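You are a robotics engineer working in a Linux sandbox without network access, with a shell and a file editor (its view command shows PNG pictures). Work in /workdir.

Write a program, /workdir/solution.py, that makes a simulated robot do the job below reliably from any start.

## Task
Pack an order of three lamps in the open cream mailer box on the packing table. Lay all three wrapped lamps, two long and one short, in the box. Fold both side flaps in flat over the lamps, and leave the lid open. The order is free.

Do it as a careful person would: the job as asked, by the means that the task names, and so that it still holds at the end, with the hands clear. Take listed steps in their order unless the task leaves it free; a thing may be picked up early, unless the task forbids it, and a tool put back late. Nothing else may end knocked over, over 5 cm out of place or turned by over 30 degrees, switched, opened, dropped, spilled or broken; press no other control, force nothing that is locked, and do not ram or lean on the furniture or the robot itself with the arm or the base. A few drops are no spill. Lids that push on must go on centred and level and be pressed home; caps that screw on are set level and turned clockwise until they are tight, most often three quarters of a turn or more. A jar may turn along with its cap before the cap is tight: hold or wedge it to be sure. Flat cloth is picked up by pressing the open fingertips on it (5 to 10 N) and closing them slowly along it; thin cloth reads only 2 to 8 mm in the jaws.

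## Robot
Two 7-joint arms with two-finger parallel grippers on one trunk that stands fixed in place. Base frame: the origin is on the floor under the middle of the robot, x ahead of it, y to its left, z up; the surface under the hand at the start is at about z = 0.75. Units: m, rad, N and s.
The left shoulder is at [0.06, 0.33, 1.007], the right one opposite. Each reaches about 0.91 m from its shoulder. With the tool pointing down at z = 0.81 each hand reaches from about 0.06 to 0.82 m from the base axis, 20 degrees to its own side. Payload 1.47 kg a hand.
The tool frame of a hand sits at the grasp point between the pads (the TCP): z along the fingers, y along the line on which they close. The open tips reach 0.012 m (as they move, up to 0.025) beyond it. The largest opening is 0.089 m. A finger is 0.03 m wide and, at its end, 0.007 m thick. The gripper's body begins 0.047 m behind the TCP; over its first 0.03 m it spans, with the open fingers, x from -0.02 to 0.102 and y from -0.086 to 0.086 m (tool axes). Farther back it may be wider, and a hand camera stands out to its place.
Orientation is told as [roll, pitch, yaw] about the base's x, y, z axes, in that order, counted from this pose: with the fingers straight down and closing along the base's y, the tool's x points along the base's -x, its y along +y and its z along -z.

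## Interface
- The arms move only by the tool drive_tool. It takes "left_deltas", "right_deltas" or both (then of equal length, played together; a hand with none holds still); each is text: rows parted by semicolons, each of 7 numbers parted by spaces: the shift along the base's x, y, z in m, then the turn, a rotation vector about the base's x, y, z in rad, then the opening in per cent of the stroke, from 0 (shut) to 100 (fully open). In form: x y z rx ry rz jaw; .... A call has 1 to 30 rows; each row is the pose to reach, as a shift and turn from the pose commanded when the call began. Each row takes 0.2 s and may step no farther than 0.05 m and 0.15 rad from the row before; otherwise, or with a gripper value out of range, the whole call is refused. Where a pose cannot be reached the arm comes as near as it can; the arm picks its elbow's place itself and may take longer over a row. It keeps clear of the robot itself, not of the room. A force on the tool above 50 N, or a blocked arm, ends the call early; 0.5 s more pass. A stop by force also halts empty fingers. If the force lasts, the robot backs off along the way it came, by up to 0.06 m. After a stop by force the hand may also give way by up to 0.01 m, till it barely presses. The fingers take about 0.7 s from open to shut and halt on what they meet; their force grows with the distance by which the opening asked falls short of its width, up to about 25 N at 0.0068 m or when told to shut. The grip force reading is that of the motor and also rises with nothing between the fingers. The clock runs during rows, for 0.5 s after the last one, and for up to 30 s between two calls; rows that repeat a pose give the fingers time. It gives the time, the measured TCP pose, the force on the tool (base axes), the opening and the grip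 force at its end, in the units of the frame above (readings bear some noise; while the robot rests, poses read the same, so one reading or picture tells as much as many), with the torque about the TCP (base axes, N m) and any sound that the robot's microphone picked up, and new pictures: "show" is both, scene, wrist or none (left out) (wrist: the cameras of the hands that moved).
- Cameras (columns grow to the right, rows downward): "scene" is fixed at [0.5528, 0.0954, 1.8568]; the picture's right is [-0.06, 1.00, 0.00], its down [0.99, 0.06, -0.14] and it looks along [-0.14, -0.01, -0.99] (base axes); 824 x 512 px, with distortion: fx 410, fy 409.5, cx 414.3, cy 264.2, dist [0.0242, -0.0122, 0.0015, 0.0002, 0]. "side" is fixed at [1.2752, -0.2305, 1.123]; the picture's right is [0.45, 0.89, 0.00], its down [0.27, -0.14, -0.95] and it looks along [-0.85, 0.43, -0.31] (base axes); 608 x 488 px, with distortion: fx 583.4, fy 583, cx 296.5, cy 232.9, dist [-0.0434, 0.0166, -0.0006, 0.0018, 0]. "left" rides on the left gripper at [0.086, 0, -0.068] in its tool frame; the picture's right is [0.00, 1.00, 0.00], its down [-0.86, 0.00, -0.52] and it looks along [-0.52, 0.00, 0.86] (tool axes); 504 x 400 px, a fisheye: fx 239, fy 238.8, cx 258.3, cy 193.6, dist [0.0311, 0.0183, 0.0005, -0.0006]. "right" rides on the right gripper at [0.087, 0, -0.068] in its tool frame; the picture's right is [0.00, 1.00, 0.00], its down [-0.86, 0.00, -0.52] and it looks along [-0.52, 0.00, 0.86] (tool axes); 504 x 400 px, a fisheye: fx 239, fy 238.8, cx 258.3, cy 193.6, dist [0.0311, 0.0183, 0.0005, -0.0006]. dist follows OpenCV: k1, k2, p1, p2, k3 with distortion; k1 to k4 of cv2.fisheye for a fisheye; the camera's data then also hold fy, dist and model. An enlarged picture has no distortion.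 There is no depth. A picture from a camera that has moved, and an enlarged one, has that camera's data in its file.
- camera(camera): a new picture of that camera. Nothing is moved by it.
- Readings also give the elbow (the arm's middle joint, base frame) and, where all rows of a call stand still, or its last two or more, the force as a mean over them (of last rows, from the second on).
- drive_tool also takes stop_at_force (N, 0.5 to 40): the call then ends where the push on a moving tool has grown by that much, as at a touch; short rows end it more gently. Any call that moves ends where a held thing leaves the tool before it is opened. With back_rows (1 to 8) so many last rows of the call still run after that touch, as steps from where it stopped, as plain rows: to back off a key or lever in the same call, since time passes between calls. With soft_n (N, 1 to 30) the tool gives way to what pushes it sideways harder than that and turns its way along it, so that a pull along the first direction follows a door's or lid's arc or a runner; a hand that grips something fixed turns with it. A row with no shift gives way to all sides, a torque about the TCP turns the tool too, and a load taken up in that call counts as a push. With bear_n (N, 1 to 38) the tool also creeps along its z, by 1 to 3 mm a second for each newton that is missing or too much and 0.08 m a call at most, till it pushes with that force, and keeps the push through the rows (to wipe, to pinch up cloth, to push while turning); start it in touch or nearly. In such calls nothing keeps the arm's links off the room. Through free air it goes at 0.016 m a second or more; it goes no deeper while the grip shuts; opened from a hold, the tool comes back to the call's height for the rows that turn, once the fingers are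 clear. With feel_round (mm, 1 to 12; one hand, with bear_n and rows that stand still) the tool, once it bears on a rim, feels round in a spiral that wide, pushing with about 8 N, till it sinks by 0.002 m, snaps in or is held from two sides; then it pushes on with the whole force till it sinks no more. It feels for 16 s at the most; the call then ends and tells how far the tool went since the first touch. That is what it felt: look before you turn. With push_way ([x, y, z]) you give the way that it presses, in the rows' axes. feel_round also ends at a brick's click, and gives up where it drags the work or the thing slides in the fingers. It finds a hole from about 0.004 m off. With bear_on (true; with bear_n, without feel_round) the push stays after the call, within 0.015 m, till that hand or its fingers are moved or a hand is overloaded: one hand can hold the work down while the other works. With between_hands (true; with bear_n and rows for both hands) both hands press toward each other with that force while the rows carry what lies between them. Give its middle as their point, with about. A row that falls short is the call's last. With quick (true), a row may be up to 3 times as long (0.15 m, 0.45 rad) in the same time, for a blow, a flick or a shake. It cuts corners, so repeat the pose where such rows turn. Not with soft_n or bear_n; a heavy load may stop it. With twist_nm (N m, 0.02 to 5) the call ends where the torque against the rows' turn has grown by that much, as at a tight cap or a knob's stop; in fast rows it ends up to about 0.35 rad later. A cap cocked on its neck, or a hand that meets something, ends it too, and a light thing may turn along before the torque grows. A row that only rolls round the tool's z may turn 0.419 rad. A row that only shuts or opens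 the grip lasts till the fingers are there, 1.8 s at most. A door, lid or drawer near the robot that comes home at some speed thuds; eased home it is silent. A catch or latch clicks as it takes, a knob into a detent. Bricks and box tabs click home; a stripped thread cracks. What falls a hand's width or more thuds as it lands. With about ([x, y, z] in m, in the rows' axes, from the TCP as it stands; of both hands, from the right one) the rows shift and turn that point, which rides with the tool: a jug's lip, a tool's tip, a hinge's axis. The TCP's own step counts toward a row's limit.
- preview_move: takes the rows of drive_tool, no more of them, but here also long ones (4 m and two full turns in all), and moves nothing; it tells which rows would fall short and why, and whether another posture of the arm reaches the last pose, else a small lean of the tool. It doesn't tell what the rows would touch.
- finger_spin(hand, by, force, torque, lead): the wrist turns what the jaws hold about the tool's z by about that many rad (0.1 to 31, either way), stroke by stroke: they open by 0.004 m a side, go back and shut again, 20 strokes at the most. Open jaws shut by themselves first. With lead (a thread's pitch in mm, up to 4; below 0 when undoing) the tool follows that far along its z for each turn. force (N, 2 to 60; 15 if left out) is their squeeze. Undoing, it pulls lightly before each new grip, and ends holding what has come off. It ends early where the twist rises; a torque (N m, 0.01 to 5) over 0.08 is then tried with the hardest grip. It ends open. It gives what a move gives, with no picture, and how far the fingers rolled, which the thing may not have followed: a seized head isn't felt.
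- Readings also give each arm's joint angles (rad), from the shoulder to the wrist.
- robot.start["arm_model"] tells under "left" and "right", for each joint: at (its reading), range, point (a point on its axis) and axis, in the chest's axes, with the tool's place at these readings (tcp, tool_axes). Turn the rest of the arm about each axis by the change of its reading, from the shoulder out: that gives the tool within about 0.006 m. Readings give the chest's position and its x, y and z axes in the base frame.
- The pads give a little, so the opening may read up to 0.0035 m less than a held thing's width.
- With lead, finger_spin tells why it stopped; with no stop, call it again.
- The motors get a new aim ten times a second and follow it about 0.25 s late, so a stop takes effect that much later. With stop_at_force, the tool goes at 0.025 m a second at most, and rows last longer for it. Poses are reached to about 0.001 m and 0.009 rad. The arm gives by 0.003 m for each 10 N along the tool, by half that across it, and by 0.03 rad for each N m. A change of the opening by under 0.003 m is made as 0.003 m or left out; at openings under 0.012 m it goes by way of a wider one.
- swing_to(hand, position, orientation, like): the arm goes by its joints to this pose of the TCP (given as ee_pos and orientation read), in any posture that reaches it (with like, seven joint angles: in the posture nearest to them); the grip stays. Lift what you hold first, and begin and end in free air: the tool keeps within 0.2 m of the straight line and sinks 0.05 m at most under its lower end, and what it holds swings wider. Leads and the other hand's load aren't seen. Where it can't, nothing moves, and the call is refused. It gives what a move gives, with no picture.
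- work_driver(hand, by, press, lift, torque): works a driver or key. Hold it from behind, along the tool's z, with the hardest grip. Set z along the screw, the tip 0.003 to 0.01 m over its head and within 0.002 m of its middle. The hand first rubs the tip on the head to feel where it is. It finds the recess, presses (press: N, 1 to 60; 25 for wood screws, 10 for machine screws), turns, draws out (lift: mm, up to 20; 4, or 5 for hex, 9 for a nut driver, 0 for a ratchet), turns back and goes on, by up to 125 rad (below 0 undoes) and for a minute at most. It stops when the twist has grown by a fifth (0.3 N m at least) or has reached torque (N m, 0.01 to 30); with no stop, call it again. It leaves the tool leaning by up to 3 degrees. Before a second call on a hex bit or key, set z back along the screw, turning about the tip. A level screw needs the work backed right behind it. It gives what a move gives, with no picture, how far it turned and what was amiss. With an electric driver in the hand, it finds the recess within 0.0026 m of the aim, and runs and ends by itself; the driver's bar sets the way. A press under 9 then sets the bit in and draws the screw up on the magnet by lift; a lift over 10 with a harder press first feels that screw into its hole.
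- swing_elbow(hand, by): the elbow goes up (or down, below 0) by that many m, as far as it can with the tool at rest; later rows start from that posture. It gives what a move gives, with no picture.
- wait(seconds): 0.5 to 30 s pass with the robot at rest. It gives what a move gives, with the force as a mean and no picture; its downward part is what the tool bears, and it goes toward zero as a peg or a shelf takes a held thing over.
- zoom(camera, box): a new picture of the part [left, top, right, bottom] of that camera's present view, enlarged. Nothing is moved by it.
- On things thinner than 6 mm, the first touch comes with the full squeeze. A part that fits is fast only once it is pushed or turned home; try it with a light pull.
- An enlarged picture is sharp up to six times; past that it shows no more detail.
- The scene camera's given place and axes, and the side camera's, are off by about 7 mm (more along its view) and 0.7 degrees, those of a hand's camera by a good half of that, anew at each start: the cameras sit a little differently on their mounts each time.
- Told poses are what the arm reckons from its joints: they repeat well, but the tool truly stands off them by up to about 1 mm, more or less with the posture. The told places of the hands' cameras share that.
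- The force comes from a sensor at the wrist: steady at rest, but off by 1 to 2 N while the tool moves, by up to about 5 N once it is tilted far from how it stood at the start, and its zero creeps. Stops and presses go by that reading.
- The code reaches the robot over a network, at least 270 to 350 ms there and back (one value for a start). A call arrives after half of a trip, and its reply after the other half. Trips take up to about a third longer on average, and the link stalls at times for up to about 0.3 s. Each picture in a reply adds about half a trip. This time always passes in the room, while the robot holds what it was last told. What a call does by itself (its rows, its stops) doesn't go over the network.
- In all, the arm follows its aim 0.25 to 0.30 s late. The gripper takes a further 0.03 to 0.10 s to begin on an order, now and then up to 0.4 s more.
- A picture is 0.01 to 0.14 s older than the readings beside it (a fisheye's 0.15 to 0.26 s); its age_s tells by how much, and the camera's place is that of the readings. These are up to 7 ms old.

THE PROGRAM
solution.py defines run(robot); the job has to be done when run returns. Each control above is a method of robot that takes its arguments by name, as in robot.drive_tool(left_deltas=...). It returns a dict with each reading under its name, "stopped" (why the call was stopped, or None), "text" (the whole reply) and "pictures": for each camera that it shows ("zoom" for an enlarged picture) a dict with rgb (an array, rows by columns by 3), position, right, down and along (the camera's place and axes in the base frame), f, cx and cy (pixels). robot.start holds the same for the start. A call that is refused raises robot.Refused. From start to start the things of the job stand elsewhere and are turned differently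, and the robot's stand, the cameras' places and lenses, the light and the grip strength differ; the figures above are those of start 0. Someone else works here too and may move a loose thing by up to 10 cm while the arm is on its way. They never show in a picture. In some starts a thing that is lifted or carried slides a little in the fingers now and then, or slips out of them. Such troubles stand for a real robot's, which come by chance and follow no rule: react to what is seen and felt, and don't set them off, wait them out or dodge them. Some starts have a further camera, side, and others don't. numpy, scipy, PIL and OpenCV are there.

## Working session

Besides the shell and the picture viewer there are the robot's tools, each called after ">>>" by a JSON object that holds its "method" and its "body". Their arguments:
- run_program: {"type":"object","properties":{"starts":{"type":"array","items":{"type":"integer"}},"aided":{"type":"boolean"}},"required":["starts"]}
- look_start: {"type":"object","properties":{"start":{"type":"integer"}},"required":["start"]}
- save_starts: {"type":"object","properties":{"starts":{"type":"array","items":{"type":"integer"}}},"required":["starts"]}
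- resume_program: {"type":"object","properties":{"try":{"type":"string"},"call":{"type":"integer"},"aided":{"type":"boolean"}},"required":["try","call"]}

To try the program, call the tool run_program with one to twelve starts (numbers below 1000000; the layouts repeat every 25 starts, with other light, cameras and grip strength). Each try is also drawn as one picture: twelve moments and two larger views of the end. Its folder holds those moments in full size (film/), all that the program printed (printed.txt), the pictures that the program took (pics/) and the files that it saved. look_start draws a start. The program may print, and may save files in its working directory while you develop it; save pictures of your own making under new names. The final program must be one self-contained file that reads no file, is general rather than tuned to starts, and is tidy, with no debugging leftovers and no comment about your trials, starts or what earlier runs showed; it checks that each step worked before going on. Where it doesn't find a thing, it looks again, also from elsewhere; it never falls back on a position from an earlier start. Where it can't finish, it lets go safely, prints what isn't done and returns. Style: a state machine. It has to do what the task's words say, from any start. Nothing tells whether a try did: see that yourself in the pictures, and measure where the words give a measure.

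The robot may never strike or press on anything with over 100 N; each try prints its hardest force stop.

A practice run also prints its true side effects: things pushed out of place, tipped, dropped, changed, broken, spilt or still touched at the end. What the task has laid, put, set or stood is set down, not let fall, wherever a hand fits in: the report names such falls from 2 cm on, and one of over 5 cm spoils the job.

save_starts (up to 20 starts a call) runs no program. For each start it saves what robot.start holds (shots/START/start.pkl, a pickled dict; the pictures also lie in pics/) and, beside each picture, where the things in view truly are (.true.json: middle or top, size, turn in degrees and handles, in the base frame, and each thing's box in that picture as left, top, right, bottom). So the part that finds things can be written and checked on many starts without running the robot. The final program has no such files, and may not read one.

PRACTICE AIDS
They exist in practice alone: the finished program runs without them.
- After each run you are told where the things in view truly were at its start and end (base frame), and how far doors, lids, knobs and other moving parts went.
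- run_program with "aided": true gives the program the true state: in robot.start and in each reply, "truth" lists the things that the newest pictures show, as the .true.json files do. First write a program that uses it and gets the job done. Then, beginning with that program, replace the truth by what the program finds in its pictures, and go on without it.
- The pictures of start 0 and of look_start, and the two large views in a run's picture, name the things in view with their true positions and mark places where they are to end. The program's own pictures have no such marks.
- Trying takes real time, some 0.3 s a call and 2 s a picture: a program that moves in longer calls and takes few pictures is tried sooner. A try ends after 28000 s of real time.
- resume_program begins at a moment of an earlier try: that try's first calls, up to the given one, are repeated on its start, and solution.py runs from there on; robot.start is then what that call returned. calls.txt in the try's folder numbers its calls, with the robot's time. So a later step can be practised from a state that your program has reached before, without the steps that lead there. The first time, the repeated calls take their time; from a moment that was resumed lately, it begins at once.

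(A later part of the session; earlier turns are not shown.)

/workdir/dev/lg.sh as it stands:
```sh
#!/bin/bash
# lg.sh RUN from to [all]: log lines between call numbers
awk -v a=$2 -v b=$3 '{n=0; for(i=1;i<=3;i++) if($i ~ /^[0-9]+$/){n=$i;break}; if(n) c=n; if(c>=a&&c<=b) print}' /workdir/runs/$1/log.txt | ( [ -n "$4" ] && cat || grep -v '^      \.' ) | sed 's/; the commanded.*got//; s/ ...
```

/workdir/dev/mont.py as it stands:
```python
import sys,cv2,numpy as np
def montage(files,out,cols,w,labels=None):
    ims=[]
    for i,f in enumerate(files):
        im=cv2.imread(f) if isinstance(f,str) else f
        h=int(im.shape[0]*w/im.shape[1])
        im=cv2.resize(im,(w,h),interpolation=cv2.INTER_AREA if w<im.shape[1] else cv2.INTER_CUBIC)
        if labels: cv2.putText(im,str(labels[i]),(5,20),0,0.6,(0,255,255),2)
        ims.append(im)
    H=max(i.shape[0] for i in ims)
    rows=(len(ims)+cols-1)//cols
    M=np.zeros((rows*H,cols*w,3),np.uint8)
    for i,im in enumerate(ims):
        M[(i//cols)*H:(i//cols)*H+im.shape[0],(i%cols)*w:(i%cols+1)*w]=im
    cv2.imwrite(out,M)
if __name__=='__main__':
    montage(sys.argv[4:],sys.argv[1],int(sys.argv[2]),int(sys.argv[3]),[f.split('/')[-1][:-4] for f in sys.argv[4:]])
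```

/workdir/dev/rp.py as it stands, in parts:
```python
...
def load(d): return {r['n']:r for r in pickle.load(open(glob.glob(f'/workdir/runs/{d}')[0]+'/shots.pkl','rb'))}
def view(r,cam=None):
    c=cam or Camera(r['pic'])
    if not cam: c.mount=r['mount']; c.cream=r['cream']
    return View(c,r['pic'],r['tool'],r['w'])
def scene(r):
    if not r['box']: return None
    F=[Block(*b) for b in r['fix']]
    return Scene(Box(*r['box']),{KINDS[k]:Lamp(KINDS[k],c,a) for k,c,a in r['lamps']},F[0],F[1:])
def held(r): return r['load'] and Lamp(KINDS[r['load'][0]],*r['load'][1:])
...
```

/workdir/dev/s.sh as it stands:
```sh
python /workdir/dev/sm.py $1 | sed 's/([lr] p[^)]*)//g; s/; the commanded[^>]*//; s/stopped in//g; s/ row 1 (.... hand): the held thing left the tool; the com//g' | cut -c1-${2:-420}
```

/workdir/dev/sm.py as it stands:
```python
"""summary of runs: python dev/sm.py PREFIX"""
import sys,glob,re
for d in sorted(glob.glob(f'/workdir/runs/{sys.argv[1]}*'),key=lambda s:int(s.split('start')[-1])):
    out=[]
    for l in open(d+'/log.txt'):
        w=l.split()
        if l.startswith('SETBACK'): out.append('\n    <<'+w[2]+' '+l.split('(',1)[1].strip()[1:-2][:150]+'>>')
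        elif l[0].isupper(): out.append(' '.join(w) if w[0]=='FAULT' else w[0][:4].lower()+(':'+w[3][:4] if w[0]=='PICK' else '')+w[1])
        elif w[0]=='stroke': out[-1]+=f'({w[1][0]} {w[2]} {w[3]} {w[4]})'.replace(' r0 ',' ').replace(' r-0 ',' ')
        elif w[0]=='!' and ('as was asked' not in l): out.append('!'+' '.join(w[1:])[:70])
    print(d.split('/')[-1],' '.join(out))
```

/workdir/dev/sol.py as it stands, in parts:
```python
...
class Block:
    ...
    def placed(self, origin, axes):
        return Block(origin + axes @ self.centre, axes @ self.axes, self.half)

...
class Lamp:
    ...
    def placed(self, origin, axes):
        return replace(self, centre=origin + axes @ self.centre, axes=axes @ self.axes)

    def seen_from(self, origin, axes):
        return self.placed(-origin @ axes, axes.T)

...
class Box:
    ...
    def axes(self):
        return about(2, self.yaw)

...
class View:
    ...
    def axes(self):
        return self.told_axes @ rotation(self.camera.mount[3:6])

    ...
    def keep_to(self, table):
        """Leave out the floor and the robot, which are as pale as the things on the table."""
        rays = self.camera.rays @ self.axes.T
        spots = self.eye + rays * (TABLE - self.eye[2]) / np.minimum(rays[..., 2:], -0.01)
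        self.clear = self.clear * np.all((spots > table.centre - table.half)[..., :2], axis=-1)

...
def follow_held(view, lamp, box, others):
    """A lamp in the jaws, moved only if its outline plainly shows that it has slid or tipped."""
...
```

>>> {"method": "run_program", "body": {"starts": [100012,250113,317014,404115,512216,600317,733418,820519,901620,55721,7822,1923], "aided": true}}

```text
start 100012: the program ran to its end; ended at 402 s after 179 calls; force stops 0; side effects: none; picture: runs/022_start100012/film.png
truly, at the start (base frame, m): long wrapped lamp middle [0.441, 0.033, 0.771], turned -89.0 degrees; mailer box top [0.828, 0.137, 0.753], turned 35.0 degrees; long wrapped lamp middle [0.349, -0.159, 0.771], turned -165.0 degrees; short wrapped lamp middle [0.302, 0.274, 0.771], turned 174.0 degrees; mailer box right flap middle [0.918, 0.204, 0.843], turned to 110.0 degrees (shut 0.0, open 180.0); mailer box left flap middle [0.735, 0.073, 0.843], turned to 110.0 degrees (shut 0.0, open 180.0); mailer box tuck flap middle [0.669, 0.359, 0.824], turned to 68.0 degrees (shut 90.0, open 0.0); mailer box lid middle [0.724, 0.283, 0.81], turned to 180.9 degrees (shut 0.0, open 180.0); blue bin middle [0.699, -0.282, 0.815], turned -96.0 degrees; white weighing tray middle [0.595, 0.608, 0.762], turned -90.0 degrees; large bubble wrap sheet middle [0.711, -0.284, 0.774], its own corners [[0.585, -0.173, 0.793], [0.556, -0.364, 0.786], [0.849, -0.394, 0.789], [0.859, -0.202, 0.789]], 89% lying open; small bubble wrap sheet middle [0.699, -0.283, 0.755], its own corners [[0.562, -0.185, 0.755], [0.547, -0.356, 0.755], [0.836, -0.382, 0.755], [0.851, -0.211, 0.755]], 100% lying open; small bubble wrap sheet middle [0.707, -0.282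, 0.76], its own corners [[0.572, -0.181, 0.76], [0.554, -0.352, 0.76], [0.842, -0.383, 0.76], [0.86, -0.212, 0.76]], 100% lying open; small bubble wrap sheet middle [0.717, -0.284, 0.765], its own corners [[0.581, -0.185, 0.765], [0.565, -0.356, 0.765], [0.853, -0.384, 0.764], [0.87, -0.212, 0.765]], 100% lying open
truly, at the end (base frame, m): long wrapped lamp middle [0.788, 0.197, 0.774], turned -58.0 degrees; mailer box top [0.824, 0.14, 0.753], turned 36.0 degrees; long wrapped lamp middle [0.866, 0.099, 0.774], turned -48.0 degrees; short wrapped lamp middle [0.812, 0.137, 0.774], turned -56.0 degrees; mailer box right flap middle [0.874, 0.179, 0.808], turned to -0.0 degrees (shut 0.0, open 180.0); mailer box left flap middle [0.772, 0.106, 0.808], turned to -0.0 degrees (shut 0.0, open 180.0); white weighing tray middle [0.595, 0.608, 0.762], turned -90.0 degrees
truly, parts that move: mailer box right flap turns from 0 (shut) to 180 (open) degrees: 110 at the start, -0 to 110.1 on the way, -0 at the end; mailer box left flap turns from 0 (shut) to 180 (open) degrees: 110 at the start, -0 to 112.8 on the way, -0 at the end; mailer box tuck flap turns from 90 (shut) to 0 (open) degrees: 68 at the start, 67.9 to 68 on the way, 67.9 at the end; mailer box lid turns from 0 (shut) to 180 (open) degrees: 180.9 at the start, 180.9 to 183.1 on the way, 183.1 at the end
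All three lamps lie in the box, both side flaps are folded in, and the lid is open.

start 250113: the program ran to its end; ended at 420 s after 181 calls; force stops 0; side effects: none; picture: runs/022_start250113/film.png
truly, at the start (base frame, m): long wrapped lamp middle [0.589, -0.079, 0.771], turned -11.0 degrees; mailer box top [0.8, 0.188, 0.753], turned -101.0 degrees; long wrapped lamp middle [0.405, -0.155, 0.771], turned -111.0 degrees; short wrapped lamp middle [0.433, 0.348, 0.771], turned -153.0 degrees; mailer box right flap middle [0.781, 0.077, 0.843], turned to 110.0 degrees (shut 0.0, open 180.0); mailer box left flap middle [0.824, 0.298, 0.843], turned to 110.0 degrees (shut 0.0, open 180.0)
truly, at the end (base frame, m): long wrapped lamp middle [0.738, 0.203, 0.774], turned -6.0 degrees; mailer box top [0.802, 0.189, 0.753], turned -101.0 degrees; long wrapped lamp middle [0.859, 0.177, 0.774], turned 160.0 degrees; short wrapped lamp middle [0.803, 0.202, 0.774], turned -13.0 degrees; mailer box right flap middle [0.793, 0.127, 0.808], turned to -0.0 degrees (shut 0.0, open 180.0); mailer box left flap middle [0.817, 0.25, 0.808], turned to -0.0 degrees (shut 0.0, open 180.0)
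truly, parts that move: mailer box right flap turns from 0 (shut) to 180 (open) degrees: 110 at the start, -0 to 112.2 on the way, -0 at the end; mailer box left flap turns from 0 (shut) to 180 (open) degrees: 110 at the start, -0 to 110.1 on the way, -0 at the end; mailer box lid turns from 0 (shut) to 180 (open) degrees: 180.9 at the start, 180.9 to 183.3 on the way, 183.3 at the end; mailer box tuck flap turns from 90 (shut) to 0 (open) degrees: 68 at the start, 67.9 to 68 on the way, 67.9 at the end
All three lamps lie in the box, both side flaps are folded in, and the lid is open.

start 317014: the program ran to its end; ended at 438 s after 195 calls; force stops 0; side effects: none; picture: runs/022_start317014/film.png
truly, at the start (base frame, m): long wrapped lamp middle [0.323, -0.03, 0.771], turned -46.0 degrees; mailer box top [0.763, 0.06, 0.753], turned 128.0 degrees; long wrapped lamp middle [0.301, -0.376, 0.771], turned -54.0 degrees; short wrapped lamp middle [0.304, 0.244, 0.771], turned -51.0 degrees; mailer box right flap middle [0.691, 0.146, 0.843], turned to 110.0 degrees (shut 0.0, open 180.0); mailer box left flap middle [0.831, -0.03, 0.843], turned to 110.0 degrees (shut 0.0, open 180.0); mailer box tuck flap middle [0.549, -0.111, 0.824], turned to 68.0 degrees (shut 90.0, open 0.0); mailer box lid middle [0.622, -0.052, 0.81], turned to 180.9 degrees (shut 0.0, open 180.0); blue bin middle [0.699, -0.382, 0.815], turned -96.0 degrees
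truly, at the end (base frame, m): long wrapped lamp middle [0.828, 0.095, 0.774], turned -146.0 degrees; mailer box top [0.769, 0.063, 0.753], turned 128.0 degrees; long wrapped lamp middle [0.773, 0.059, 0.774], turned 38.0 degrees; short wrapped lamp middle [0.716, 0.022, 0.774], turned 37.0 degrees; mailer box right flap middle [0.728, 0.111, 0.808], turned to -0.0 degrees (shut 0.0, open 180.0); mailer box left flap middle [0.805, 0.012, 0.808], turned to -0.0 degrees (shut 0.0, open 180.0); green pass sticker middle [0.55, 0.601, 0.751], turned -90.0 degrees; white weighing tray middle [0.595, 0.508, 0.762], turned -90.0 degrees; green pass sticker middle [0.6, 0.605, 0.751], turned -80.0 degrees; sticker sheet middle [0.6, 0.605, 0.75], turned -86.0 degrees
truly, parts that move: mailer box right flap turns from 0 (shut) to 180 (open) degrees: 110 at the start, -0 to 110.1 on the way, -0 at the end; mailer box left flap turns from 0 (shut) to 180 (open) degrees: 110 at the start, -0 to 110.1 on the way, -0 at the end; mailer box tuck flap turns from 90 (shut) to 0 (open) degrees: 68 at the start, 67.9 to 68 on the way, 67.9 at the end; mailer box lid turns from 0 (shut) to 180 (open) degrees: 180.9 at the start, 180.9 to 182.5 on the way, 182.5 at the end; parcel scale tare button slides from 0 (shut) to 2 (open) mm: -0 at the start, -0 to -0 on the way, -0 at the end
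All three lamps lie in the box, both side flaps are folded in, and the lid is open.

start 404115: the program ran to its end; ended at 371 s after 165 calls; force stops 0; side effects: none; picture: runs/022_start404115/film.png
truly, at the start (base frame, m): long wrapped lamp middle [0.315, 0.049, 0.771], turned -91.0 degrees; mailer box top [0.703, 0.074, 0.753], turned -111.0 degrees; long wrapped lamp middle [0.339, -0.355, 0.771], turned 131.0 degrees; short wrapped lamp middle [0.406, 0.293, 0.771], turned 81.0 degrees; mailer box right flap middle [0.666, -0.032, 0.843], turned to 110.0 degrees (shut 0.0, open 180.0); mailer box left flap middle [0.745, 0.179, 0.843], turned to 110.0 degrees (shut 0.0, open 180.0); blue bin middle [0.7, -0.332, 0.815], turned -96.0 degrees; mailer box middle [0.703, 0.074, 0.78], turned -111.0 degrees; large bubble wrap sheet middle [0.711, -0.334, 0.774], its own corners [[0.585, -0.223, 0.793], [0.556, -0.414, 0.786], [0.849, -0.444, 0.789], [0.859, -0.252, 0.789]], 89% lying open; small bubble wrap sheet middle [0.699, -0.333, 0.755], its own corners [[0.562, -0.235, 0.755], [0.547, -0.406, 0.755], [0.836, -0.432, 0.755], [0.851, -0.26, 0.755]], 100% lying open; small bubble wrap sheet middle [0.707, -0.332, 0.76], its own corners [[0.572, -0.231, 0.76], [0.554, -0.402, 0.76], [0.842, -0.433, 0.76], [0.86, -0.262, 0.76]], 100% lying open; small bubble wrap sheet middle [0.717, -0.334, 0.765], its own corners [[0.581, -0.235, 0.765], [0.565, -0.406, 0.765], [0.853, -0.433, 0.764], [0.87, -0.262, 0.765]], 100% lying open
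truly, at the end (base frame, m): long wrapped lamp middle [0.649, 0.1, 0.774], turned 157.0 degrees; mailer box top [0.711, 0.072, 0.753], turned -110.0 degrees; long wrapped lamp middle [0.774, 0.067, 0.774], turned 167.0 degrees; short wrapped lamp middle [0.698, 0.065, 0.774], turned -21.0 degrees; mailer box right flap middle [0.692, 0.012, 0.808], turned to -0.0 degrees (shut 0.0, open 180.0); mailer box left flap middle [0.735, 0.13, 0.808], turned to -0.0 degrees (shut 0.0, open 180.0); green pass sticker middle [0.55, 0.651, 0.751], turned -90.0 degrees; white weighing tray middle [0.595, 0.558, 0.762], turned -90.0 degrees
truly, parts that move: mailer box right flap turns from 0 (shut) to 180 (open) degrees: 110 at the start, -0 to 110.1 on the way, -0 at the end; mailer box left flap turns from 0 (shut) to 180 (open) degrees: 110 at the start, -0 to 110.1 on the way, -0 at the end; mailer box lid turns from 0 (shut) to 180 (open) degrees: 180.9 at the start, 180.9 to 182.6 on the way, 182.6 at the end; mailer box tuck flap turns from 90 (shut) to 0 (open) degrees: 68 at the start, 67.9 to 68 on the way, 67.9 at the end
All three lamps lie in the box, both side flaps are folded in, and the lid is open.

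start 512216: the program ran to its end; ended at 330 s after 153 calls; force stops 0; side effects: none; picture: runs/022_start512216/film.png
truly, at the start (base frame, m): long wrapped lamp middle [0.405, -0.012, 0.771], turned 118.0 degrees; mailer box top [0.726, 0.061, 0.753], turned 171.0 degrees; long wrapped lamp middle [0.324, -0.296, 0.771], turned -34.0 degrees; short wrapped lamp middle [0.454, 0.281, 0.771], turned -130.0 degrees; mailer box right flap middle [0.614, 0.076, 0.843], turned to 110.0 degrees (shut 0.0, open 180.0); mailer box left flap middle [0.837, 0.041, 0.843], turned to 110.0 degrees (shut 0.0, open 180.0); white weighing tray middle [0.595, 0.508, 0.762], turned -90.0 degrees; mailer box middle [0.726, 0.061, 0.78], turned 171.0 degrees; mailer box tuck flap middle [0.685, -0.209, 0.824], turned to 68.0 degrees (shut 90.0, open 0.0); mailer box lid middle [0.698, -0.117, 0.81], turned to 180.9 degrees (shut 0.0, open 180.0); green pass sticker middle [0.55, 0.601, 0.751], turned -90.0 degrees
truly, at the end (base frame, m): long wrapped lamp middle [0.719, -0.005, 0.774], turned 81.0 degrees; mailer box top [0.726, 0.061, 0.753], turned 171.0 degrees; long wrapped lamp middle [0.739, 0.122, 0.774], turned 81.0 degrees; short wrapped lamp middle [0.728, 0.059, 0.774], turned -100.0 degrees; mailer box right flap middle [0.664, 0.068, 0.808], turned to -0.0 degrees (shut 0.0, open 180.0); mailer box left flap middle [0.788, 0.049, 0.808], turned to -0.0 degrees (shut 0.0, open 180.0); green pass sticker middle [0.55, 0.601, 0.751], turned -90.0 degrees; white weighing tray middle [0.595, 0.508, 0.762], turned -90.0 degrees; parcel scale tare button middle [0.538, 0.74, 0.769], slid to -0.0 (shut 0.0, open 0.002); green pass sticker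 middle [0.6, 0.605, 0.751], turned -80.0 degrees; sticker sheet middle [0.6, 0.605, 0.75], turned -86.0 degrees
truly, parts that move: mailer box right flap turns from 0 (shut) to 180 (open) degrees: 110 at the start, -0 to 110.1 on the way, -0 at the end; mailer box left flap turns from 0 (shut) to 180 (open) degrees: 110 at the start, -0 to 110.1 on the way, -0 at the end; mailer box tuck flap turns from 90 (shut) to 0 (open) degrees: 68 at the start, 67.9 to 68 on the way, 67.9 at the end; mailer box lid turns from 0 (shut) to 180 (open) degrees: 180.9 at the start, 180.9 to 181.9 on the way, 181.9 at the end; parcel scale tare button slides from 0 (shut) to 2 (open) mm: -0 at the start, -0 to -0 on the way, -0 at the end
All three lamps lie in the box, both side flaps are folded in, and the lid is open.

start 600317: the program ran to its end; ended at 325 s after 152 calls; force stops 0; side effects: none; picture: runs/022_start600317/film.png
truly, at the start (base frame, m): long wrapped lamp middle [0.297, 0.225, 0.771], turned 172.0 degrees; mailer box top [0.674, 0.125, 0.753], turned -68.0 degrees; long wrapped lamp middle [0.319, -0.257, 0.771], turned -160.0 degrees; short wrapped lamp middle [0.437, 0.331, 0.771], turned 66.0 degrees; mailer box right flap middle [0.718, 0.022, 0.843], turned to 110.0 degrees (shut 0.0, open 180.0); mailer box left flap middle [0.634, 0.23, 0.843], turned to 110.0 degrees (shut 0.0, open 180.0); blue bin middle [0.65, -0.282, 0.815], turned -96.0 degrees; mailer box middle [0.674, 0.125, 0.78], turned -68.0 degrees; large bubble wrap sheet middle [0.661, -0.284, 0.774], its own corners [[0.535, -0.173, 0.793], [0.506, -0.364, 0.786], [0.799, -0.394, 0.789], [0.809, -0.202, 0.789]], 89% lying open; small bubble wrap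 sheet middle [0.657, -0.282, 0.76], its own corners [[0.522, -0.181, 0.76], [0.504, -0.352, 0.76], [0.792, -0.383, 0.76], [0.81, -0.212, 0.76]], 100% lying open; small bubble wrap sheet middle [0.649, -0.283, 0.755], its own corners [[0.512, -0.185, 0.755], [0.497, -0.356, 0.755], [0.786, -0.382, 0.755], [0.801, -0.21, 0.755]], 100% lying open; small bubble wrap sheet middle [0.667, -0.284, 0.765], its own corners [[0.531, -0.185, 0.765], [0.515, -0.356, 0.765], [0.803, -0.383, 0.764], [0.82, -0.212, 0.765]], 100% lying open
truly, at the end (base frame, m): long wrapped lamp middle [0.618, 0.095, 0.774], turned 27.0 degrees; mailer box top [0.676, 0.126, 0.753], turned -68.0 degrees; long wrapped lamp middle [0.734, 0.145, 0.774], turned -165.0 degrees; short wrapped lamp middle [0.667, 0.133, 0.774], turned 20.0 degrees; mailer box right flap middle [0.702, 0.068, 0.808], turned to -0.0 degrees (shut 0.0, open 180.0); mailer box left flap middle [0.655, 0.185, 0.808], turned to -0.0 degrees (shut 0.0, open 180.0); white weighing tray middle [0.545, 0.608, 0.762], turned -90.0 degrees; green pass sticker middle [0.5, 0.701, 0.751], turned -90.0 degrees; green pass sticker middle [0.55, 0.705, 0.751], turned -80.0 degrees; sticker sheet middle [0.55, 0.705, 0.75], turned -86.0 degrees
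truly, parts that move: mailer box right flap turns from 0 (shut) to 180 (open) degrees: 110 at the start, -0 to 110.1 on the way, -0 at the end; mailer box left flap turns from 0 (shut) to 180 (open) degrees: 110 at the start, -0 to 110.1 on the way, -0 at the end; mailer box lid turns from 0 (shut) to 180 (open) degrees: 180.9 at the start, 180.9 to 182.2 on the way, 182.2 at the end; mailer box tuck flap turns from 90 (shut) to 0 (open) degrees: 68 at the start, 67.9 to 68 on the way, 67.9 at the end
All three lamps lie in the box, both side flaps are folded in, and the lid is open.

start 733418: the program ran to its end; ended at 364 s after 160 calls; force stops 0; side effects: none; picture: runs/022_start733418/film.png
truly, at the start (base frame, m): long wrapped lamp middle [0.449, 0.081, 0.771], turned -13.0 degrees; mailer box top [0.697, -0.032, 0.753], turned 24.0 degrees; long wrapped lamp middle [0.312, -0.399, 0.771], turned 128.0 degrees; short wrapped lamp middle [0.425, 0.292, 0.771], turned 53.0 degrees; mailer box right flap middle [0.799, 0.016, 0.843], turned to 110.0 degrees (shut 0.0, open 180.0); mailer box left flap middle [0.593, -0.076, 0.843], turned to 110.0 degrees (shut 0.0, open 180.0); mailer box tuck flap middle [0.585, 0.217, 0.824], turned to 68.0 degrees (shut 90.0, open 0.0); mailer box lid middle [0.624, 0.132, 0.81], turned to 180.9 degrees (shut 0.0, open 180.0); mailer box middle [0.697, -0.032, 0.78], turned 24.0 degrees
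truly, at the end (base frame, m): long wrapped lamp middle [0.699, -0.027, 0.774], turned -68.0 degrees; mailer box top [0.697, -0.032, 0.753], turned 24.0 degrees; long wrapped lamp middle [0.73, -0.085, 0.774], turned 120.0 degrees; short wrapped lamp middle [0.672, 0.029, 0.774], turned 113.0 degrees; mailer box right flap middle [0.753, -0.004, 0.808], turned to 0.0 degrees (shut 0.0, open 180.0); mailer box left flap middle [0.639, -0.056, 0.808], turned to -0.0 degrees (shut 0.0, open 180.0); white weighing tray middle [0.545, 0.558, 0.762], turned -90.0 degrees; green pass sticker middle [0.5, 0.651, 0.751], turned -90.0 degrees; green pass sticker middle [0.55, 0.655, 0.751], turned -80.0 degrees; sticker sheet middle [0.55, 0.655, 0.75], turned -86.0 degrees
truly, parts that move: mailer box right flap turns from 0 (shut) to 180 (open) degrees: 110 at the start, -0 to 110.1 on the way, 0 at the end; mailer box left flap turns from 0 (shut) to 180 (open) degrees: 110 at the start, -0 to 110.1 on the way, -0 at the end; mailer box tuck flap turns from 90 (shut) to 0 (open) degrees: 68 at the start, 67.9 to 68 on the way, 67.9 at the end; mailer box lid turns from 0 (shut) to 180 (open) degrees: 180.9 at the start, 180.9 to 181.9 on the way, 181.9 at the end; parcel scale tare button slides from 0 (shut) to 2 (open) mm: -0 at the start, -0 to -0 on the way, -0 at the end
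All three lamps lie in the box, both side flaps are folded in, and the lid is open.

start 820519: the program ran to its end; ended at 326 s after 157 calls; force stops 0; side effects: none; picture: runs/022_start820519/film.png
truly, at the start (base frame, m): long wrapped lamp middle [0.394, -0.057, 0.771], turned 98.0 degrees; mailer box top [0.796, 0.095, 0.753], turned 128.0 degrees; long wrapped lamp middle [0.358, -0.147, 0.771], turned 103.0 degrees; short wrapped lamp middle [0.425, 0.037, 0.771], turned 113.0 degrees; mailer box right flap middle [0.725, 0.182, 0.843], turned to 110.0 degrees (shut 0.0, open 180.0); mailer box left flap middle [0.863, 0.005, 0.843], turned to 110.0 degrees (shut 0.0, open 180.0); mailer box tuck flap middle [0.581, -0.073, 0.824], turned to 68.0 degrees (shut 90.0, open 0.0); mailer box lid middle [0.654, -0.016, 0.81], turned to 180.9 degrees (shut 0.0, open 180.0)
truly, at the end (base frame, m): long wrapped lamp middle [0.746, 0.05, 0.774], turned -142.0 degrees; mailer box top [0.796, 0.095, 0.753], turned 128.0 degrees; long wrapped lamp middle [0.845, 0.131, 0.774], turned 42.0 degrees; short wrapped lamp middle [0.789, 0.09, 0.774], turned -144.0 degrees; mailer box right flap middle [0.756, 0.143, 0.808], turned to -0.0 degrees (shut 0.0, open 180.0); mailer box left flap middle [0.833, 0.044, 0.808], turned to -0.0 degrees (shut 0.0, open 180.0); white weighing tray middle [0.545, 0.508, 0.762], turned -90.0 degrees; sticker sheet middle [0.55, 0.605, 0.75], turned -86.0 degrees
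truly, parts that move: mailer box right flap turns from 0 (shut) to 180 (open) degrees: 110 at the start, -0 to 110.1 on the way, -0 at the end; mailer box left flap turns from 0 (shut) to 180 (open) degrees: 110 at the start, -0 to 110.1 on the way, -0 at the end; mailer box tuck flap turns from 90 (shut) to 0 (open) degrees: 68 at the start, 67.9 to 68 on the way, 67.9 at the end; mailer box lid turns from 0 (shut) to 180 (open) degrees: 180.9 at the start, 180.9 to 181.9 on the way, 181.9 at the end; parcel scale tare button slides from 0 (shut) to 2 (open) mm: -0 at the start, -0 to -0 on the way, -0 at the end
All three lamps lie in the box, both side flaps are folded in, and the lid is open.

start 901620: the program ran to its end; ended at 408 s after 180 calls; force stops 0; side effects: none; picture: runs/022_start901620/film.png
truly, at the start (base frame, m): long wrapped lamp middle [0.371, 0.224, 0.771], turned 114.0 degrees; mailer box top [0.704, 0.132, 0.753], turned 106.0 degrees; long wrapped lamp middle [0.411, -0.311, 0.771], turned 177.0 degrees; short wrapped lamp middle [0.603, 0.375, 0.771], turned -136.0 degrees; mailer box right flap middle [0.671, 0.24, 0.843], turned to 110.0 degrees (shut 0.0, open 180.0); mailer box left flap middle [0.732, 0.023, 0.843], turned to 110.0 degrees (shut 0.0, open 180.0); mailer box tuck flap middle [0.441, 0.057, 0.824], turned to 68.0 degrees (shut 90.0, open 0.0); mailer box lid middle [0.531, 0.083, 0.81], turned to 180.9 degrees (shut 0.0, open 180.0); blue bin middle [0.749, -0.282, 0.815], turned -96.0 degrees; mailer box middle [0.704, 0.132, 0.78], turned 106.0 degrees
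truly, at the end (base frame, m): long wrapped lamp middle [0.638, 0.111, 0.774], turned -166.0 degrees; mailer box top [0.704, 0.132, 0.753], turned 106.0 degrees; long wrapped lamp middle [0.764, 0.142, 0.774], turned -172.0 degrees; short wrapped lamp middle [0.695, 0.131, 0.774], turned 13.0 degrees; mailer box right flap middle [0.685, 0.192, 0.808], turned to -0.0 degrees (shut 0.0, open 180.0); mailer box left flap middle [0.719, 0.071, 0.808], turned to -0.0 degrees (shut 0.0, open 180.0)
truly, parts that move: mailer box right flap turns from 0 (shut) to 180 (open) degrees: 110 at the start, -0 to 110.1 on the way, -0 at the end; mailer box left flap turns from 0 (shut) to 180 (open) degrees: 110 at the start, -0 to 110.1 on the way, -0 at the end; mailer box tuck flap turns from 90 (shut) to 0 (open) degrees: 68 at the start, 67.9 to 68 on the way, 67.9 at the end; mailer box lid turns from 0 (shut) to 180 (open) degrees: 180.9 at the start, 180.9 to 182.2 on the way, 182.2 at the end
lay: the left hand felt nothing under it
All three lamps lie in the box, both side flaps are folded in, and the lid is open.

start 55721: the program ran to its end; ended at 322 s after 154 calls; force stops 0; side effects: none; picture: runs/022_start55721/film.png
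truly, at the start (base frame, m): long wrapped lamp middle [0.399, 0.066, 0.771], turned -141.0 degrees; mailer box top [0.751, 0.136, 0.753], turned -92.0 degrees; long wrapped lamp middle [0.397, -0.254, 0.771], turned -68.0 degrees; short wrapped lamp middle [0.43, 0.307, 0.771], turned 53.0 degrees; mailer box right flap middle [0.749, 0.023, 0.843], turned to 110.0 degrees (shut 0.0, open 180.0); mailer box left flap middle [0.758, 0.248, 0.843], turned to 110.0 degrees (shut 0.0, open 180.0)
truly, at the end (base frame, m): long wrapped lamp middle [0.688, 0.131, 0.774], turned -178.0 degrees; mailer box top [0.751, 0.136, 0.753], turned -92.0 degrees; long wrapped lamp middle [0.811, 0.129, 0.774], turned 170.0 degrees; short wrapped lamp middle [0.75, 0.145, 0.774], turned -4.0 degrees; mailer box right flap middle [0.751, 0.073, 0.808], turned to -0.0 degrees (shut 0.0, open 180.0); mailer box left flap middle [0.756, 0.199, 0.808], turned to -0.0 degrees (shut 0.0, open 180.0)
truly, parts that move: mailer box right flap turns from 0 (shut) to 180 (open) degrees: 110 at the start, -0 to 110.1 on the way, -0 at the end; mailer box left flap turns from 0 (shut) to 180 (open) degrees: 110 at the start, -0 to 110.1 on the way, -0 at the end; mailer box lid turns from 0 (shut) to 180 (open) degrees: 180.9 at the start, 180.9 to 181.9 on the way, 181.9 at the end; mailer box tuck flap turns from 90 (shut) to 0 (open) degrees: 68 at the start, 67.9 to 68 on the way, 67.9 at the end
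All three lamps lie in the box, both side flaps are folded in, and the lid is open.

start 7822: the program ran to its end; ended at 381 s after 178 calls; force stops 0; side effects: none; picture: runs/022_start7822/film.png
truly, at the start (base frame, m): long wrapped lamp middle [0.37, 0.054, 0.771], turned -145.0 degrees; mailer box top [0.704, -0.004, 0.753], turned 21.0 degrees; long wrapped lamp middle [0.361, -0.19, 0.771], turned -144.0 degrees; short wrapped lamp middle [0.487, 0.148, 0.771], turned 175.0 degrees; mailer box right flap middle [0.808, 0.038, 0.843], turned to 110.0 degrees (shut 0.0, open 180.0); mailer box left flap middle [0.598, -0.042, 0.843], turned to 110.0 degrees (shut 0.0, open 180.0); mailer box tuck flap middle [0.606, 0.251, 0.824], turned to 68.0 degrees (shut 90.0, open 0.0); mailer box lid middle [0.64, 0.164, 0.81], turned to 180.9 degrees (shut 0.0, open 180.0); blue bin middle [0.749, -0.382, 0.815], turned -96.0 degrees; mailer box middle [0.704, -0.004, 0.78], turned 21.0 degrees; large bubble wrap sheet middle [0.761, -0.384, 0.774], its own corners [[0.635, -0.273, 0.793], [0.606, -0.464, 0.786], [0.899, -0.494, 0.789], [0.909, -0.302, 0.789]], 89% lying open; small bubble wrap sheet middle [0.749, -0.383, 0.755], its own corners [[0.612, -0.285, 0.755], [0.597, -0.456, 0.755], [0.886, -0.482, 0.755], [0.901, -0.311, 0.755]], 100% lying open; small bubble wrap sheet middle [0.757, -0.382, 0.76], its own corners [[0.622, -0.281, 0.76], [0.604, -0.452, 0.76], [0.892, -0.483, 0.76], [0.91, -0.312, 0.76]], 100% lying open; small bubble wrap sheet middle [0.767, -0.384, 0.765], its own corners [[0.631, -0.285, 0.765], [0.615, -0.456, 0.765], [0.903, -0.484, 0.764], [0.92, -0.312, 0.765]], 100% lying open
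truly, at the end (base frame, m): long wrapped lamp middle [0.682, 0.065, 0.774], turned -72.0 degrees; mailer box top [0.704, 0.001, 0.753], turned 21.0 degrees; long wrapped lamp middle [0.735, -0.049, 0.774], turned -63.0 degrees; short wrapped lamp middle [0.691, 0.006, 0.774], turned 109.0 degrees; mailer box right flap middle [0.762, 0.025, 0.808], turned to -0.0 degrees (shut 0.0, open 180.0); mailer box left flap middle [0.644, -0.019, 0.808], turned to -0.0 degrees (shut 0.0, open 180.0); green pass sticker middle [0.6, 0.601, 0.751], turned -90.0 degrees
truly, parts that move: mailer box right flap turns from 0 (shut) to 180 (open) degrees: 110 at the start, -0 to 110.2 on the way, -0 at the end; mailer box left flap turns from 0 (shut) to 180 (open) degrees: 110 at the start, -0 to 112.5 on the way, -0 at the end; mailer box tuck flap turns from 90 (shut) to 0 (open) degrees: 68 at the start, 67.9 to 68 on the way, 67.9 at the end; mailer box lid turns from 0 (shut) to 180 (open) degrees: 180.9 at the start, 180.9 to 183.4 on the way, 183.4 at the end
All three lamps lie in the box, both side flaps are folded in, and the lid is open.

start 1923: the program ran to its end; ended at 392 s after 183 calls; force stops 0; side effects: none; picture: runs/022_start1923/film.png
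truly, at the start (base frame, m): long wrapped lamp middle [0.279, 0.15, 0.771], turned 176.0 degrees; mailer box top [0.752, 0.12, 0.753], turned -101.0 degrees; long wrapped lamp middle [0.39, -0.302, 0.771], turned 59.0 degrees; short wrapped lamp middle [0.525, 0.391, 0.771], turned 69.0 degrees; mailer box right flap middle [0.733, 0.009, 0.843], turned to 110.0 degrees (shut 0.0, open 180.0); mailer box left flap middle [0.776, 0.23, 0.843], turned to 110.0 degrees (shut 0.0, open 180.0); blue bin middle [0.699, -0.282, 0.815], turned -96.0 degrees; white weighing tray middle [0.595, 0.608, 0.762], turned -90.0 degrees; large bubble wrap sheet middle [0.711, -0.284, 0.774], its own corners [[0.585, -0.173, 0.793], [0.556, -0.364, 0.786], [0.849, -0.394, 0.789], [0.859, -0.202, 0.789]], 89% lying open; mailer box middle [0.752, 0.12, 0.78], turned -101.0 degrees; small bubble wrap sheet middle [0.699, -0.283, 0.755], its own corners [[0.562, -0.185, 0.755], [0.547, -0.356, 0.755], [0.836, -0.382, 0.755], [0.851, -0.211, 0.755]], 100% lying open; small bubble wrap sheet middle [0.707, -0.282, 0.76], its own corners [[0.572, -0.181, 0.76], [0.554, -0.352, 0.76], [0.842, -0.383, 0.76], [0.86, -0.212, 0.76]], 100% lying open; small bubble wrap sheet middle [0.717, -0.284, 0.765], its own corners [[0.581, -0.185, 0.765], [0.565, -0.356, 0.765], [0.853, -0.384, 0.764], [0.87, -0.212, 0.765]], 100% lying open
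truly, at the end (base frame, m): long wrapped lamp middle [0.689, 0.141, 0.774], turned 165.0 degrees; mailer box top [0.752, 0.122, 0.753], turned -101.0 degrees; long wrapped lamp middle [0.808, 0.119, 0.774], turned -2.0 degrees; short wrapped lamp middle [0.744, 0.115, 0.774], turned 168.0 degrees; mailer box right flap middle [0.743, 0.059, 0.808], turned to -0.0 degrees (shut 0.0, open 180.0); mailer box left flap middle [0.766, 0.183, 0.808], turned to -0.0 degrees (shut 0.0, open 180.0); white weighing tray middle [0.595, 0.608, 0.762], turned -90.0 degrees; green pass sticker middle [0.55, 0.701, 0.751], turned -90.0 degrees
truly, parts that move: mailer box right flap turns from 0 (shut) to 180 (open) degrees: 110 at the start, -0 to 112.2 on the way, -0 at the end; mailer box left flap turns from 0 (shut) to 180 (open) degrees: 110 at the start, -0 to 110.1 on the way, -0 at the end; mailer box lid turns from 0 (shut) to 180 (open) degrees: 180.9 at the start, 180.9 to 182.8 on the way, 182.8 at the end; mailer box tuck flap turns from 90 (shut) to 0 (open) degrees: 68 at the start, 67.9 to 68 on the way, 67.9 at the end; parcel scale tare button slides from 0 (shut) to 2 (open) mm: -0 at the start, -0 to -0 on the way, -0 at the end
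All three lamps lie in the box, both side flaps are folded in, and the lid is open.
```

```bash
cd /workdir; cp solution.py dev/good_022_with_dbg.py; cp dev/sol.py dev/good_022.py; python dev/dist.py 022; bash dev/s.sh 022_start901620;  bash dev/s.sh 022_start404115; n=$(grep -m1 SETBACK runs/022_start901620/log.txt | awk '{print $3}'); bash dev/lg.sh 022_start901620 $((n-5)) $((n+1)) all | sed 's/B(.*held/held/; s/B(.*|/|/; s/ q \[.*//; s/box\[.*110.[0-9]//' | cut -c1-200; grep -c "never" /dev/null; grep -h -B1 -A0 'as was asked' runs/022_*/log.txt | grep -v '^--' | grep '^      \.' | awk '{print $8}' | tr -d '],' | sort -n | awk '{a[NR]=$1} END{print NR,a[1],a[int(NR*.1)],a[int(NR*.3)],a[int(NR*.55)]}'
```

```text
022_start404115 56:nudge:box[ 9. -2.  0.] 83:slide1[ -4.3   1.7 -13.9] 116:slide2[ 8.6 -1.  -0.8]
022_start733418 110:slide1[ 0.2 -1.4  3.9]
022_start901620 111:slide2[ 3.6  0.5 -3.8]
022_start901620 surv2 pick:thic20 lay35 nudg45 pick:thin53 lay67 nudg77 pick:shor85 lay99 
    <<108 the left hand felt nothing under it>> surv109 lay127 fold137 fold148 surv160 done180
022_start404115 surv2 pick:thic20 lay36 nudg46 nudg56 pick:thin67 lay81 nudg91 pick:shor99 lay114 fold124 fold135 surv146 done165
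 look 103 l z0.250 m0.98 held[-0.6 0.7 25.5 30.3] |  thin [-2 3 0 1] thick[-2 -1 0 -1] short[ 8 -1 -11 1]t21
 . 104 d t217.9 l [0.6946, 0.1285, 0.8872] F [0.3, 0.1, -0.4] w 0.0402 12.4
 look 105 l z0.137 m0.97 held[-0.6 0.7 25.5 30.3] |  thin [-2 3 0 1] thick[-1 -1 0 -1] short[ 9 -1 -12 0]t21
 . 106 d t219.8 l [0.6946, 0.129, 0.8872] F [0.3, 0.0, -0.4] w 0.0402 11.9
 stroke left p30 r-6 c1.5 o0.050 [694. 128.5 797.3]
 . 107 d t223.9 l [0.6935, 0.1287, 0.8112] F [0.1, -0.1, -0.5] w 0.0402 12.0
 . 108 d t228.8 l [0.6943, 0.1286, 0.7835] F [-0.1, 0.3, 1.9] w 0.0402 11.8
SETBACK lay 108 Setback('the left hand felt nothing under it')
 . 109 d t232.1 l [0.6497, 0.1422, 0.9994] F [0.6, 0.2, -0.4] w 0.0398 11.7
SURVEY 109 t232 short lamp 1 slid [-0.7 -1.8 -0.5]
0
61 0.7798 0.7845 0.7857 0.7882
```

```bash
cd /workdir; cat > dev/h.sh <<'E'
bash /workdir/dev/lg.sh "$@" | sed 's/B(.*held/held/; s/B(.*|/|/; s/ q \[.*//; s/box\[[^]]*\] true [0-9.,-]*//; s/ fix .*//' | cut -c1-200
E
bash dev/h.sh 022_start901620 90 135; bash dev/h.sh 022_start404115 80 90 all; python dev/rp.py 022_start901620 3 504 97 101 105
```

```text
 stroke left p10 r0 c1.0 o0.066 [604.7 376. 782.1]
 look 92 l z0.032 m0.00 |  thin [4 4 0 4] thick[11 1 0 2] short[ 2 -2 0 1]
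 look 99 l z0.250 m0.94 held[-4.1 -0.2 12.6 11. ] |  thin [4 4 0 4] thick[11 1 0 2] short[-1 0 -2 1]
LAY 99 t206 short lamp 1 slid [-4.1 7.2 2.5]
 look 101 l z0.250 m0.96 held[-0.6 0.7 25.5 30.3] |  thin [0 1 0 2] thick[ 2 -2 0 0] short[ 8 -1 -12 0]t1
 look 103 l z0.250 m0.98 held[-0.6 0.7 25.5 30.3] |  thin [-2 3 0 1] thick[-2 -1 0 -1] short[ 8 -1 -11 1]t21
 look 105 l z0.137 m0.97 held[-0.6 0.7 25.5 30.3] |  thin [-2 3 0 1] thick[-1 -1 0 -1] short[ 9 -1 -12 0]t21
 stroke left p30 r-6 c1.5 o0.050 [694. 128.5 797.3]
SETBACK lay 108 Setback('the left hand felt nothing under it')
SURVEY 109 t232 short lamp 1 slid [-0.7 -1.8 -0.5]
 surveyed held[-3.8 -0.7 20.7 23.8] |  thin [-1 2 0 1] thick[-1 -1 0 0] short[ 2 1 -14 -2]t23
LAY 127 t270 short lamp 1 slid [0.4 0.5 0.1]
 look 129 l z0.250 m0.97 held[-0.2 -0.2 18.1 24.1] |  thin [-2 3 0 1] thick[-1 -1 0 0] short[ 3 0 -9 1]t6
 look 131 l z0.131 m0.97 held[-0.2 -0.2 18.1 24.1] |  thin [-2 4 0 1] thick[-3 0 0 -1] short[ 4 1 -8 1]t6
 stroke left p24 r0 c0.5 o0.050 [693.3 135.5 790.6]
 ! 134 stopped in row 18 (left hand): F [0.6, -0.2, 0.8]
 . 80 d t174.7 l [0.3136, 0.0495, 1.0002] F [-0.4, -0.2, -0.8] w 0.0356 14.8
 look 81 l z0.250 m0.00 held[-6.6 0. 10.2 9.9] |  thin [4 2 0 2] thick[-1 -2 0 0] short[5 0 0 2]
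LAY 81 t175 thin long lamp 1 slid [5.8 1.6 0. ]
 . 82 s t181.1 l [0.6473, 0.1047, 1.0002] F [-0.2, -0.1, -0.5] w 0.0353 14.0
 look 83 l z0.250 m0.97 held[-10.4 -0.7 11.1 12.9] |  thin [ 1 -1 -15 3]t6 thick[ 0 -2 0 0] short[5 0 0 2]
 . 84 d t184.3 l [0.6981, 0.0861, 0.8772] F [0.0, -0.2, -0.1] w 0.0353 14.3
 look 85 l z0.127 m0.96 held[-10.4 -0.7 11.1 12.9] |  thin [ 1 -1 -15 3]t3 thick[ 0 -1 0 0] short[5 0 0 2]
 . 86 d t186.3 l [0.6981, 0.0861, 0.877] F [0.2, -0.1, -0.3] w 0.0353 14.3
 stroke left p13 r0 c-0.5 o0.047 [698.6 86.4 787.1]
 . 87 d t190.4 l [0.6987, 0.087, 0.8011] F [-0.2, -0.2, -0.3] w 0.0353 11.3
 . 88 d t194.8 l [0.699, 0.0866, 0.7798] F [0.1, -0.2, 0.5] w 0.0353 11.2
 ! 88 stopped in row 18 (left hand): F [0.1, -0.2, 0.5]
 . 89 d t196.1 l [0.6989, 0.0867, 0.7797] F [0.0, 0.1, 0.1] w 0.0472 0.1
 . 90 d t199.6 l [0.6483, 0.1054, 0.9998] F [0.0, 0.0, 0.4] w 0.0472 0.1
```

View /workdir/dev/m.png

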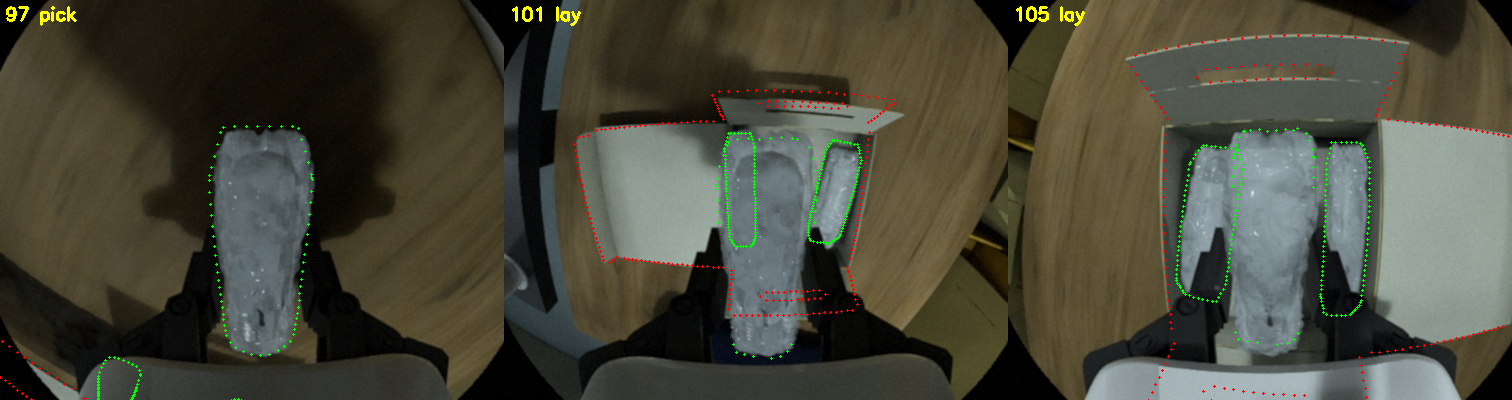

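```bash
cd /workdir; cat > dev/hc.py <<'E'
"""collect carries (held-lamp snapshots with truth) into dev/carries.pkl"""
from rp import *
C=[]
for dd in sorted(glob.glob('/workdir/runs/01[789]*')+glob.glob('/workdir/runs/02[02-9]*')+glob.glob('/workdir/runs/03*')):
    try: S=pickle.load(open(dd+'/shots.pkl','rb'))
    except Exception: continue
    cur=[]
    for prev,r in zip(S,S[1:]+[dict(load=None)]):
        if r['load'] and r['truth']:
            if not cur: cur=[prev]
            cur.append(r)
        elif cur: C.append((dd[14:],cur[:6])); cur=[]
pickle.dump(C,open('/workdir/dev/carries.pkl','wb')); print(len(C),sum(len(c) for _,c in C))
E
cat > dev/hr.py <<'E'
"""regression of follow_held on carries"""
from rp import *
import sol, multiprocessing as mp
from functools import lru_cache
C=pickle.load(open('/workdir/dev/carries.pkl','rb'))
def true_of(r,kind):
    for t in r['truth']:
        if 'lamp' in t['name'] and abs(max(t['size'])-kind.length)<.004: return t
def one(i):
    name,cur=C[i]; h=held(cur[1]); out=[]; cam=None; base=None
    for r in cur[1:]:
        v=view(r,cam); cam=v.camera; sc=scene(r); v.keep_to(sc.table)
        l=sol.follow_held(v,h.placed(*r['tool']),sc.box,sc.lamps.values()); h=l.seen_from(*r['tool'])
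        t=true_of(r,h.kind)
        if t:
            e=(l.centre-t['centre'])@r['tool'][1]*1e3; slid=((t['centre']-r['tool'][0])@r['tool'][1]-held(cur[1]).centre)*1e3
            tp=np.degrees(np.arcsin(np.clip((t['foot_top_z'][1]-t['foot_top_z'][0]-.042)/h.kind.length,0,1)))
            out.append((name,r['n'],e[0],e[2],np.degrees(np.arccos(abs(l.axes[2,2])))-t['tilt'],slid[0],slid[2]))
    return out
if __name__=='__main__':
    for a in sys.argv[1:]: exec(a,vars(sol))
    with mp.Pool(2) as p: R=p.map(one,range(len(C)))
    L=[r[-1] for r in R if r]; E=np.array([r[2:] for r in L])
    print(len(L),'rms',np.sqrt((E**2).mean(0)),'p90',np.percentile(abs(E),90,axis=0))
    for r in sorted(L,key=lambda r:-np.hypot(r[2],r[3])-.5*abs(r[4]))[:7]: print(r[:2],np.array(r[2:]))
    print('slid:',[np.array(r[2:]).round().astype(int).tolist() for r in L if np.hypot(*r[5:])>6])
E
python dev/hc.py; cd dev; time OMP_NUM_THREADS=1 python hr.py
```

```text
141 570
141 rms [2.4 3.6 3.8 2.4 3. ] p90 [3.7 3.2 4.6 3.6 3.4]
('017_start13', 102) [-10.2 -20.8 -22.9  10.   19.9]
('017_start13', 84) [-10.4 -18.2 -20.5   0.5   9.7]
('022_start317014', 120) [ -5.2  11.6 -10.8   1.6   1.9]
('022_start901620', 111) [-4.8 14.1 -3.4  0.4 -4.6]
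('022_start404115', 85) [ -4.5  14.3  -2.9   0.8 -13.4]
('018_start6', 104) [  1.7   8.3 -15.8  -1.   -0.1]
('022_start901620', 131) [ -0.2   9.   -5.7   3.8 -11.7]
slid: [[-10, -18, -20, 1, 10], [-10, -21, -23, 10, 20], [0, 7, -3, -2, -8], [-5, 14, -3, 1, -13], [-1, 1, -2, 11, 0], [0, 9, -6, 4, -12]]
real	0m27.182s
user	0m47.807s
sys	0m1.396s
```

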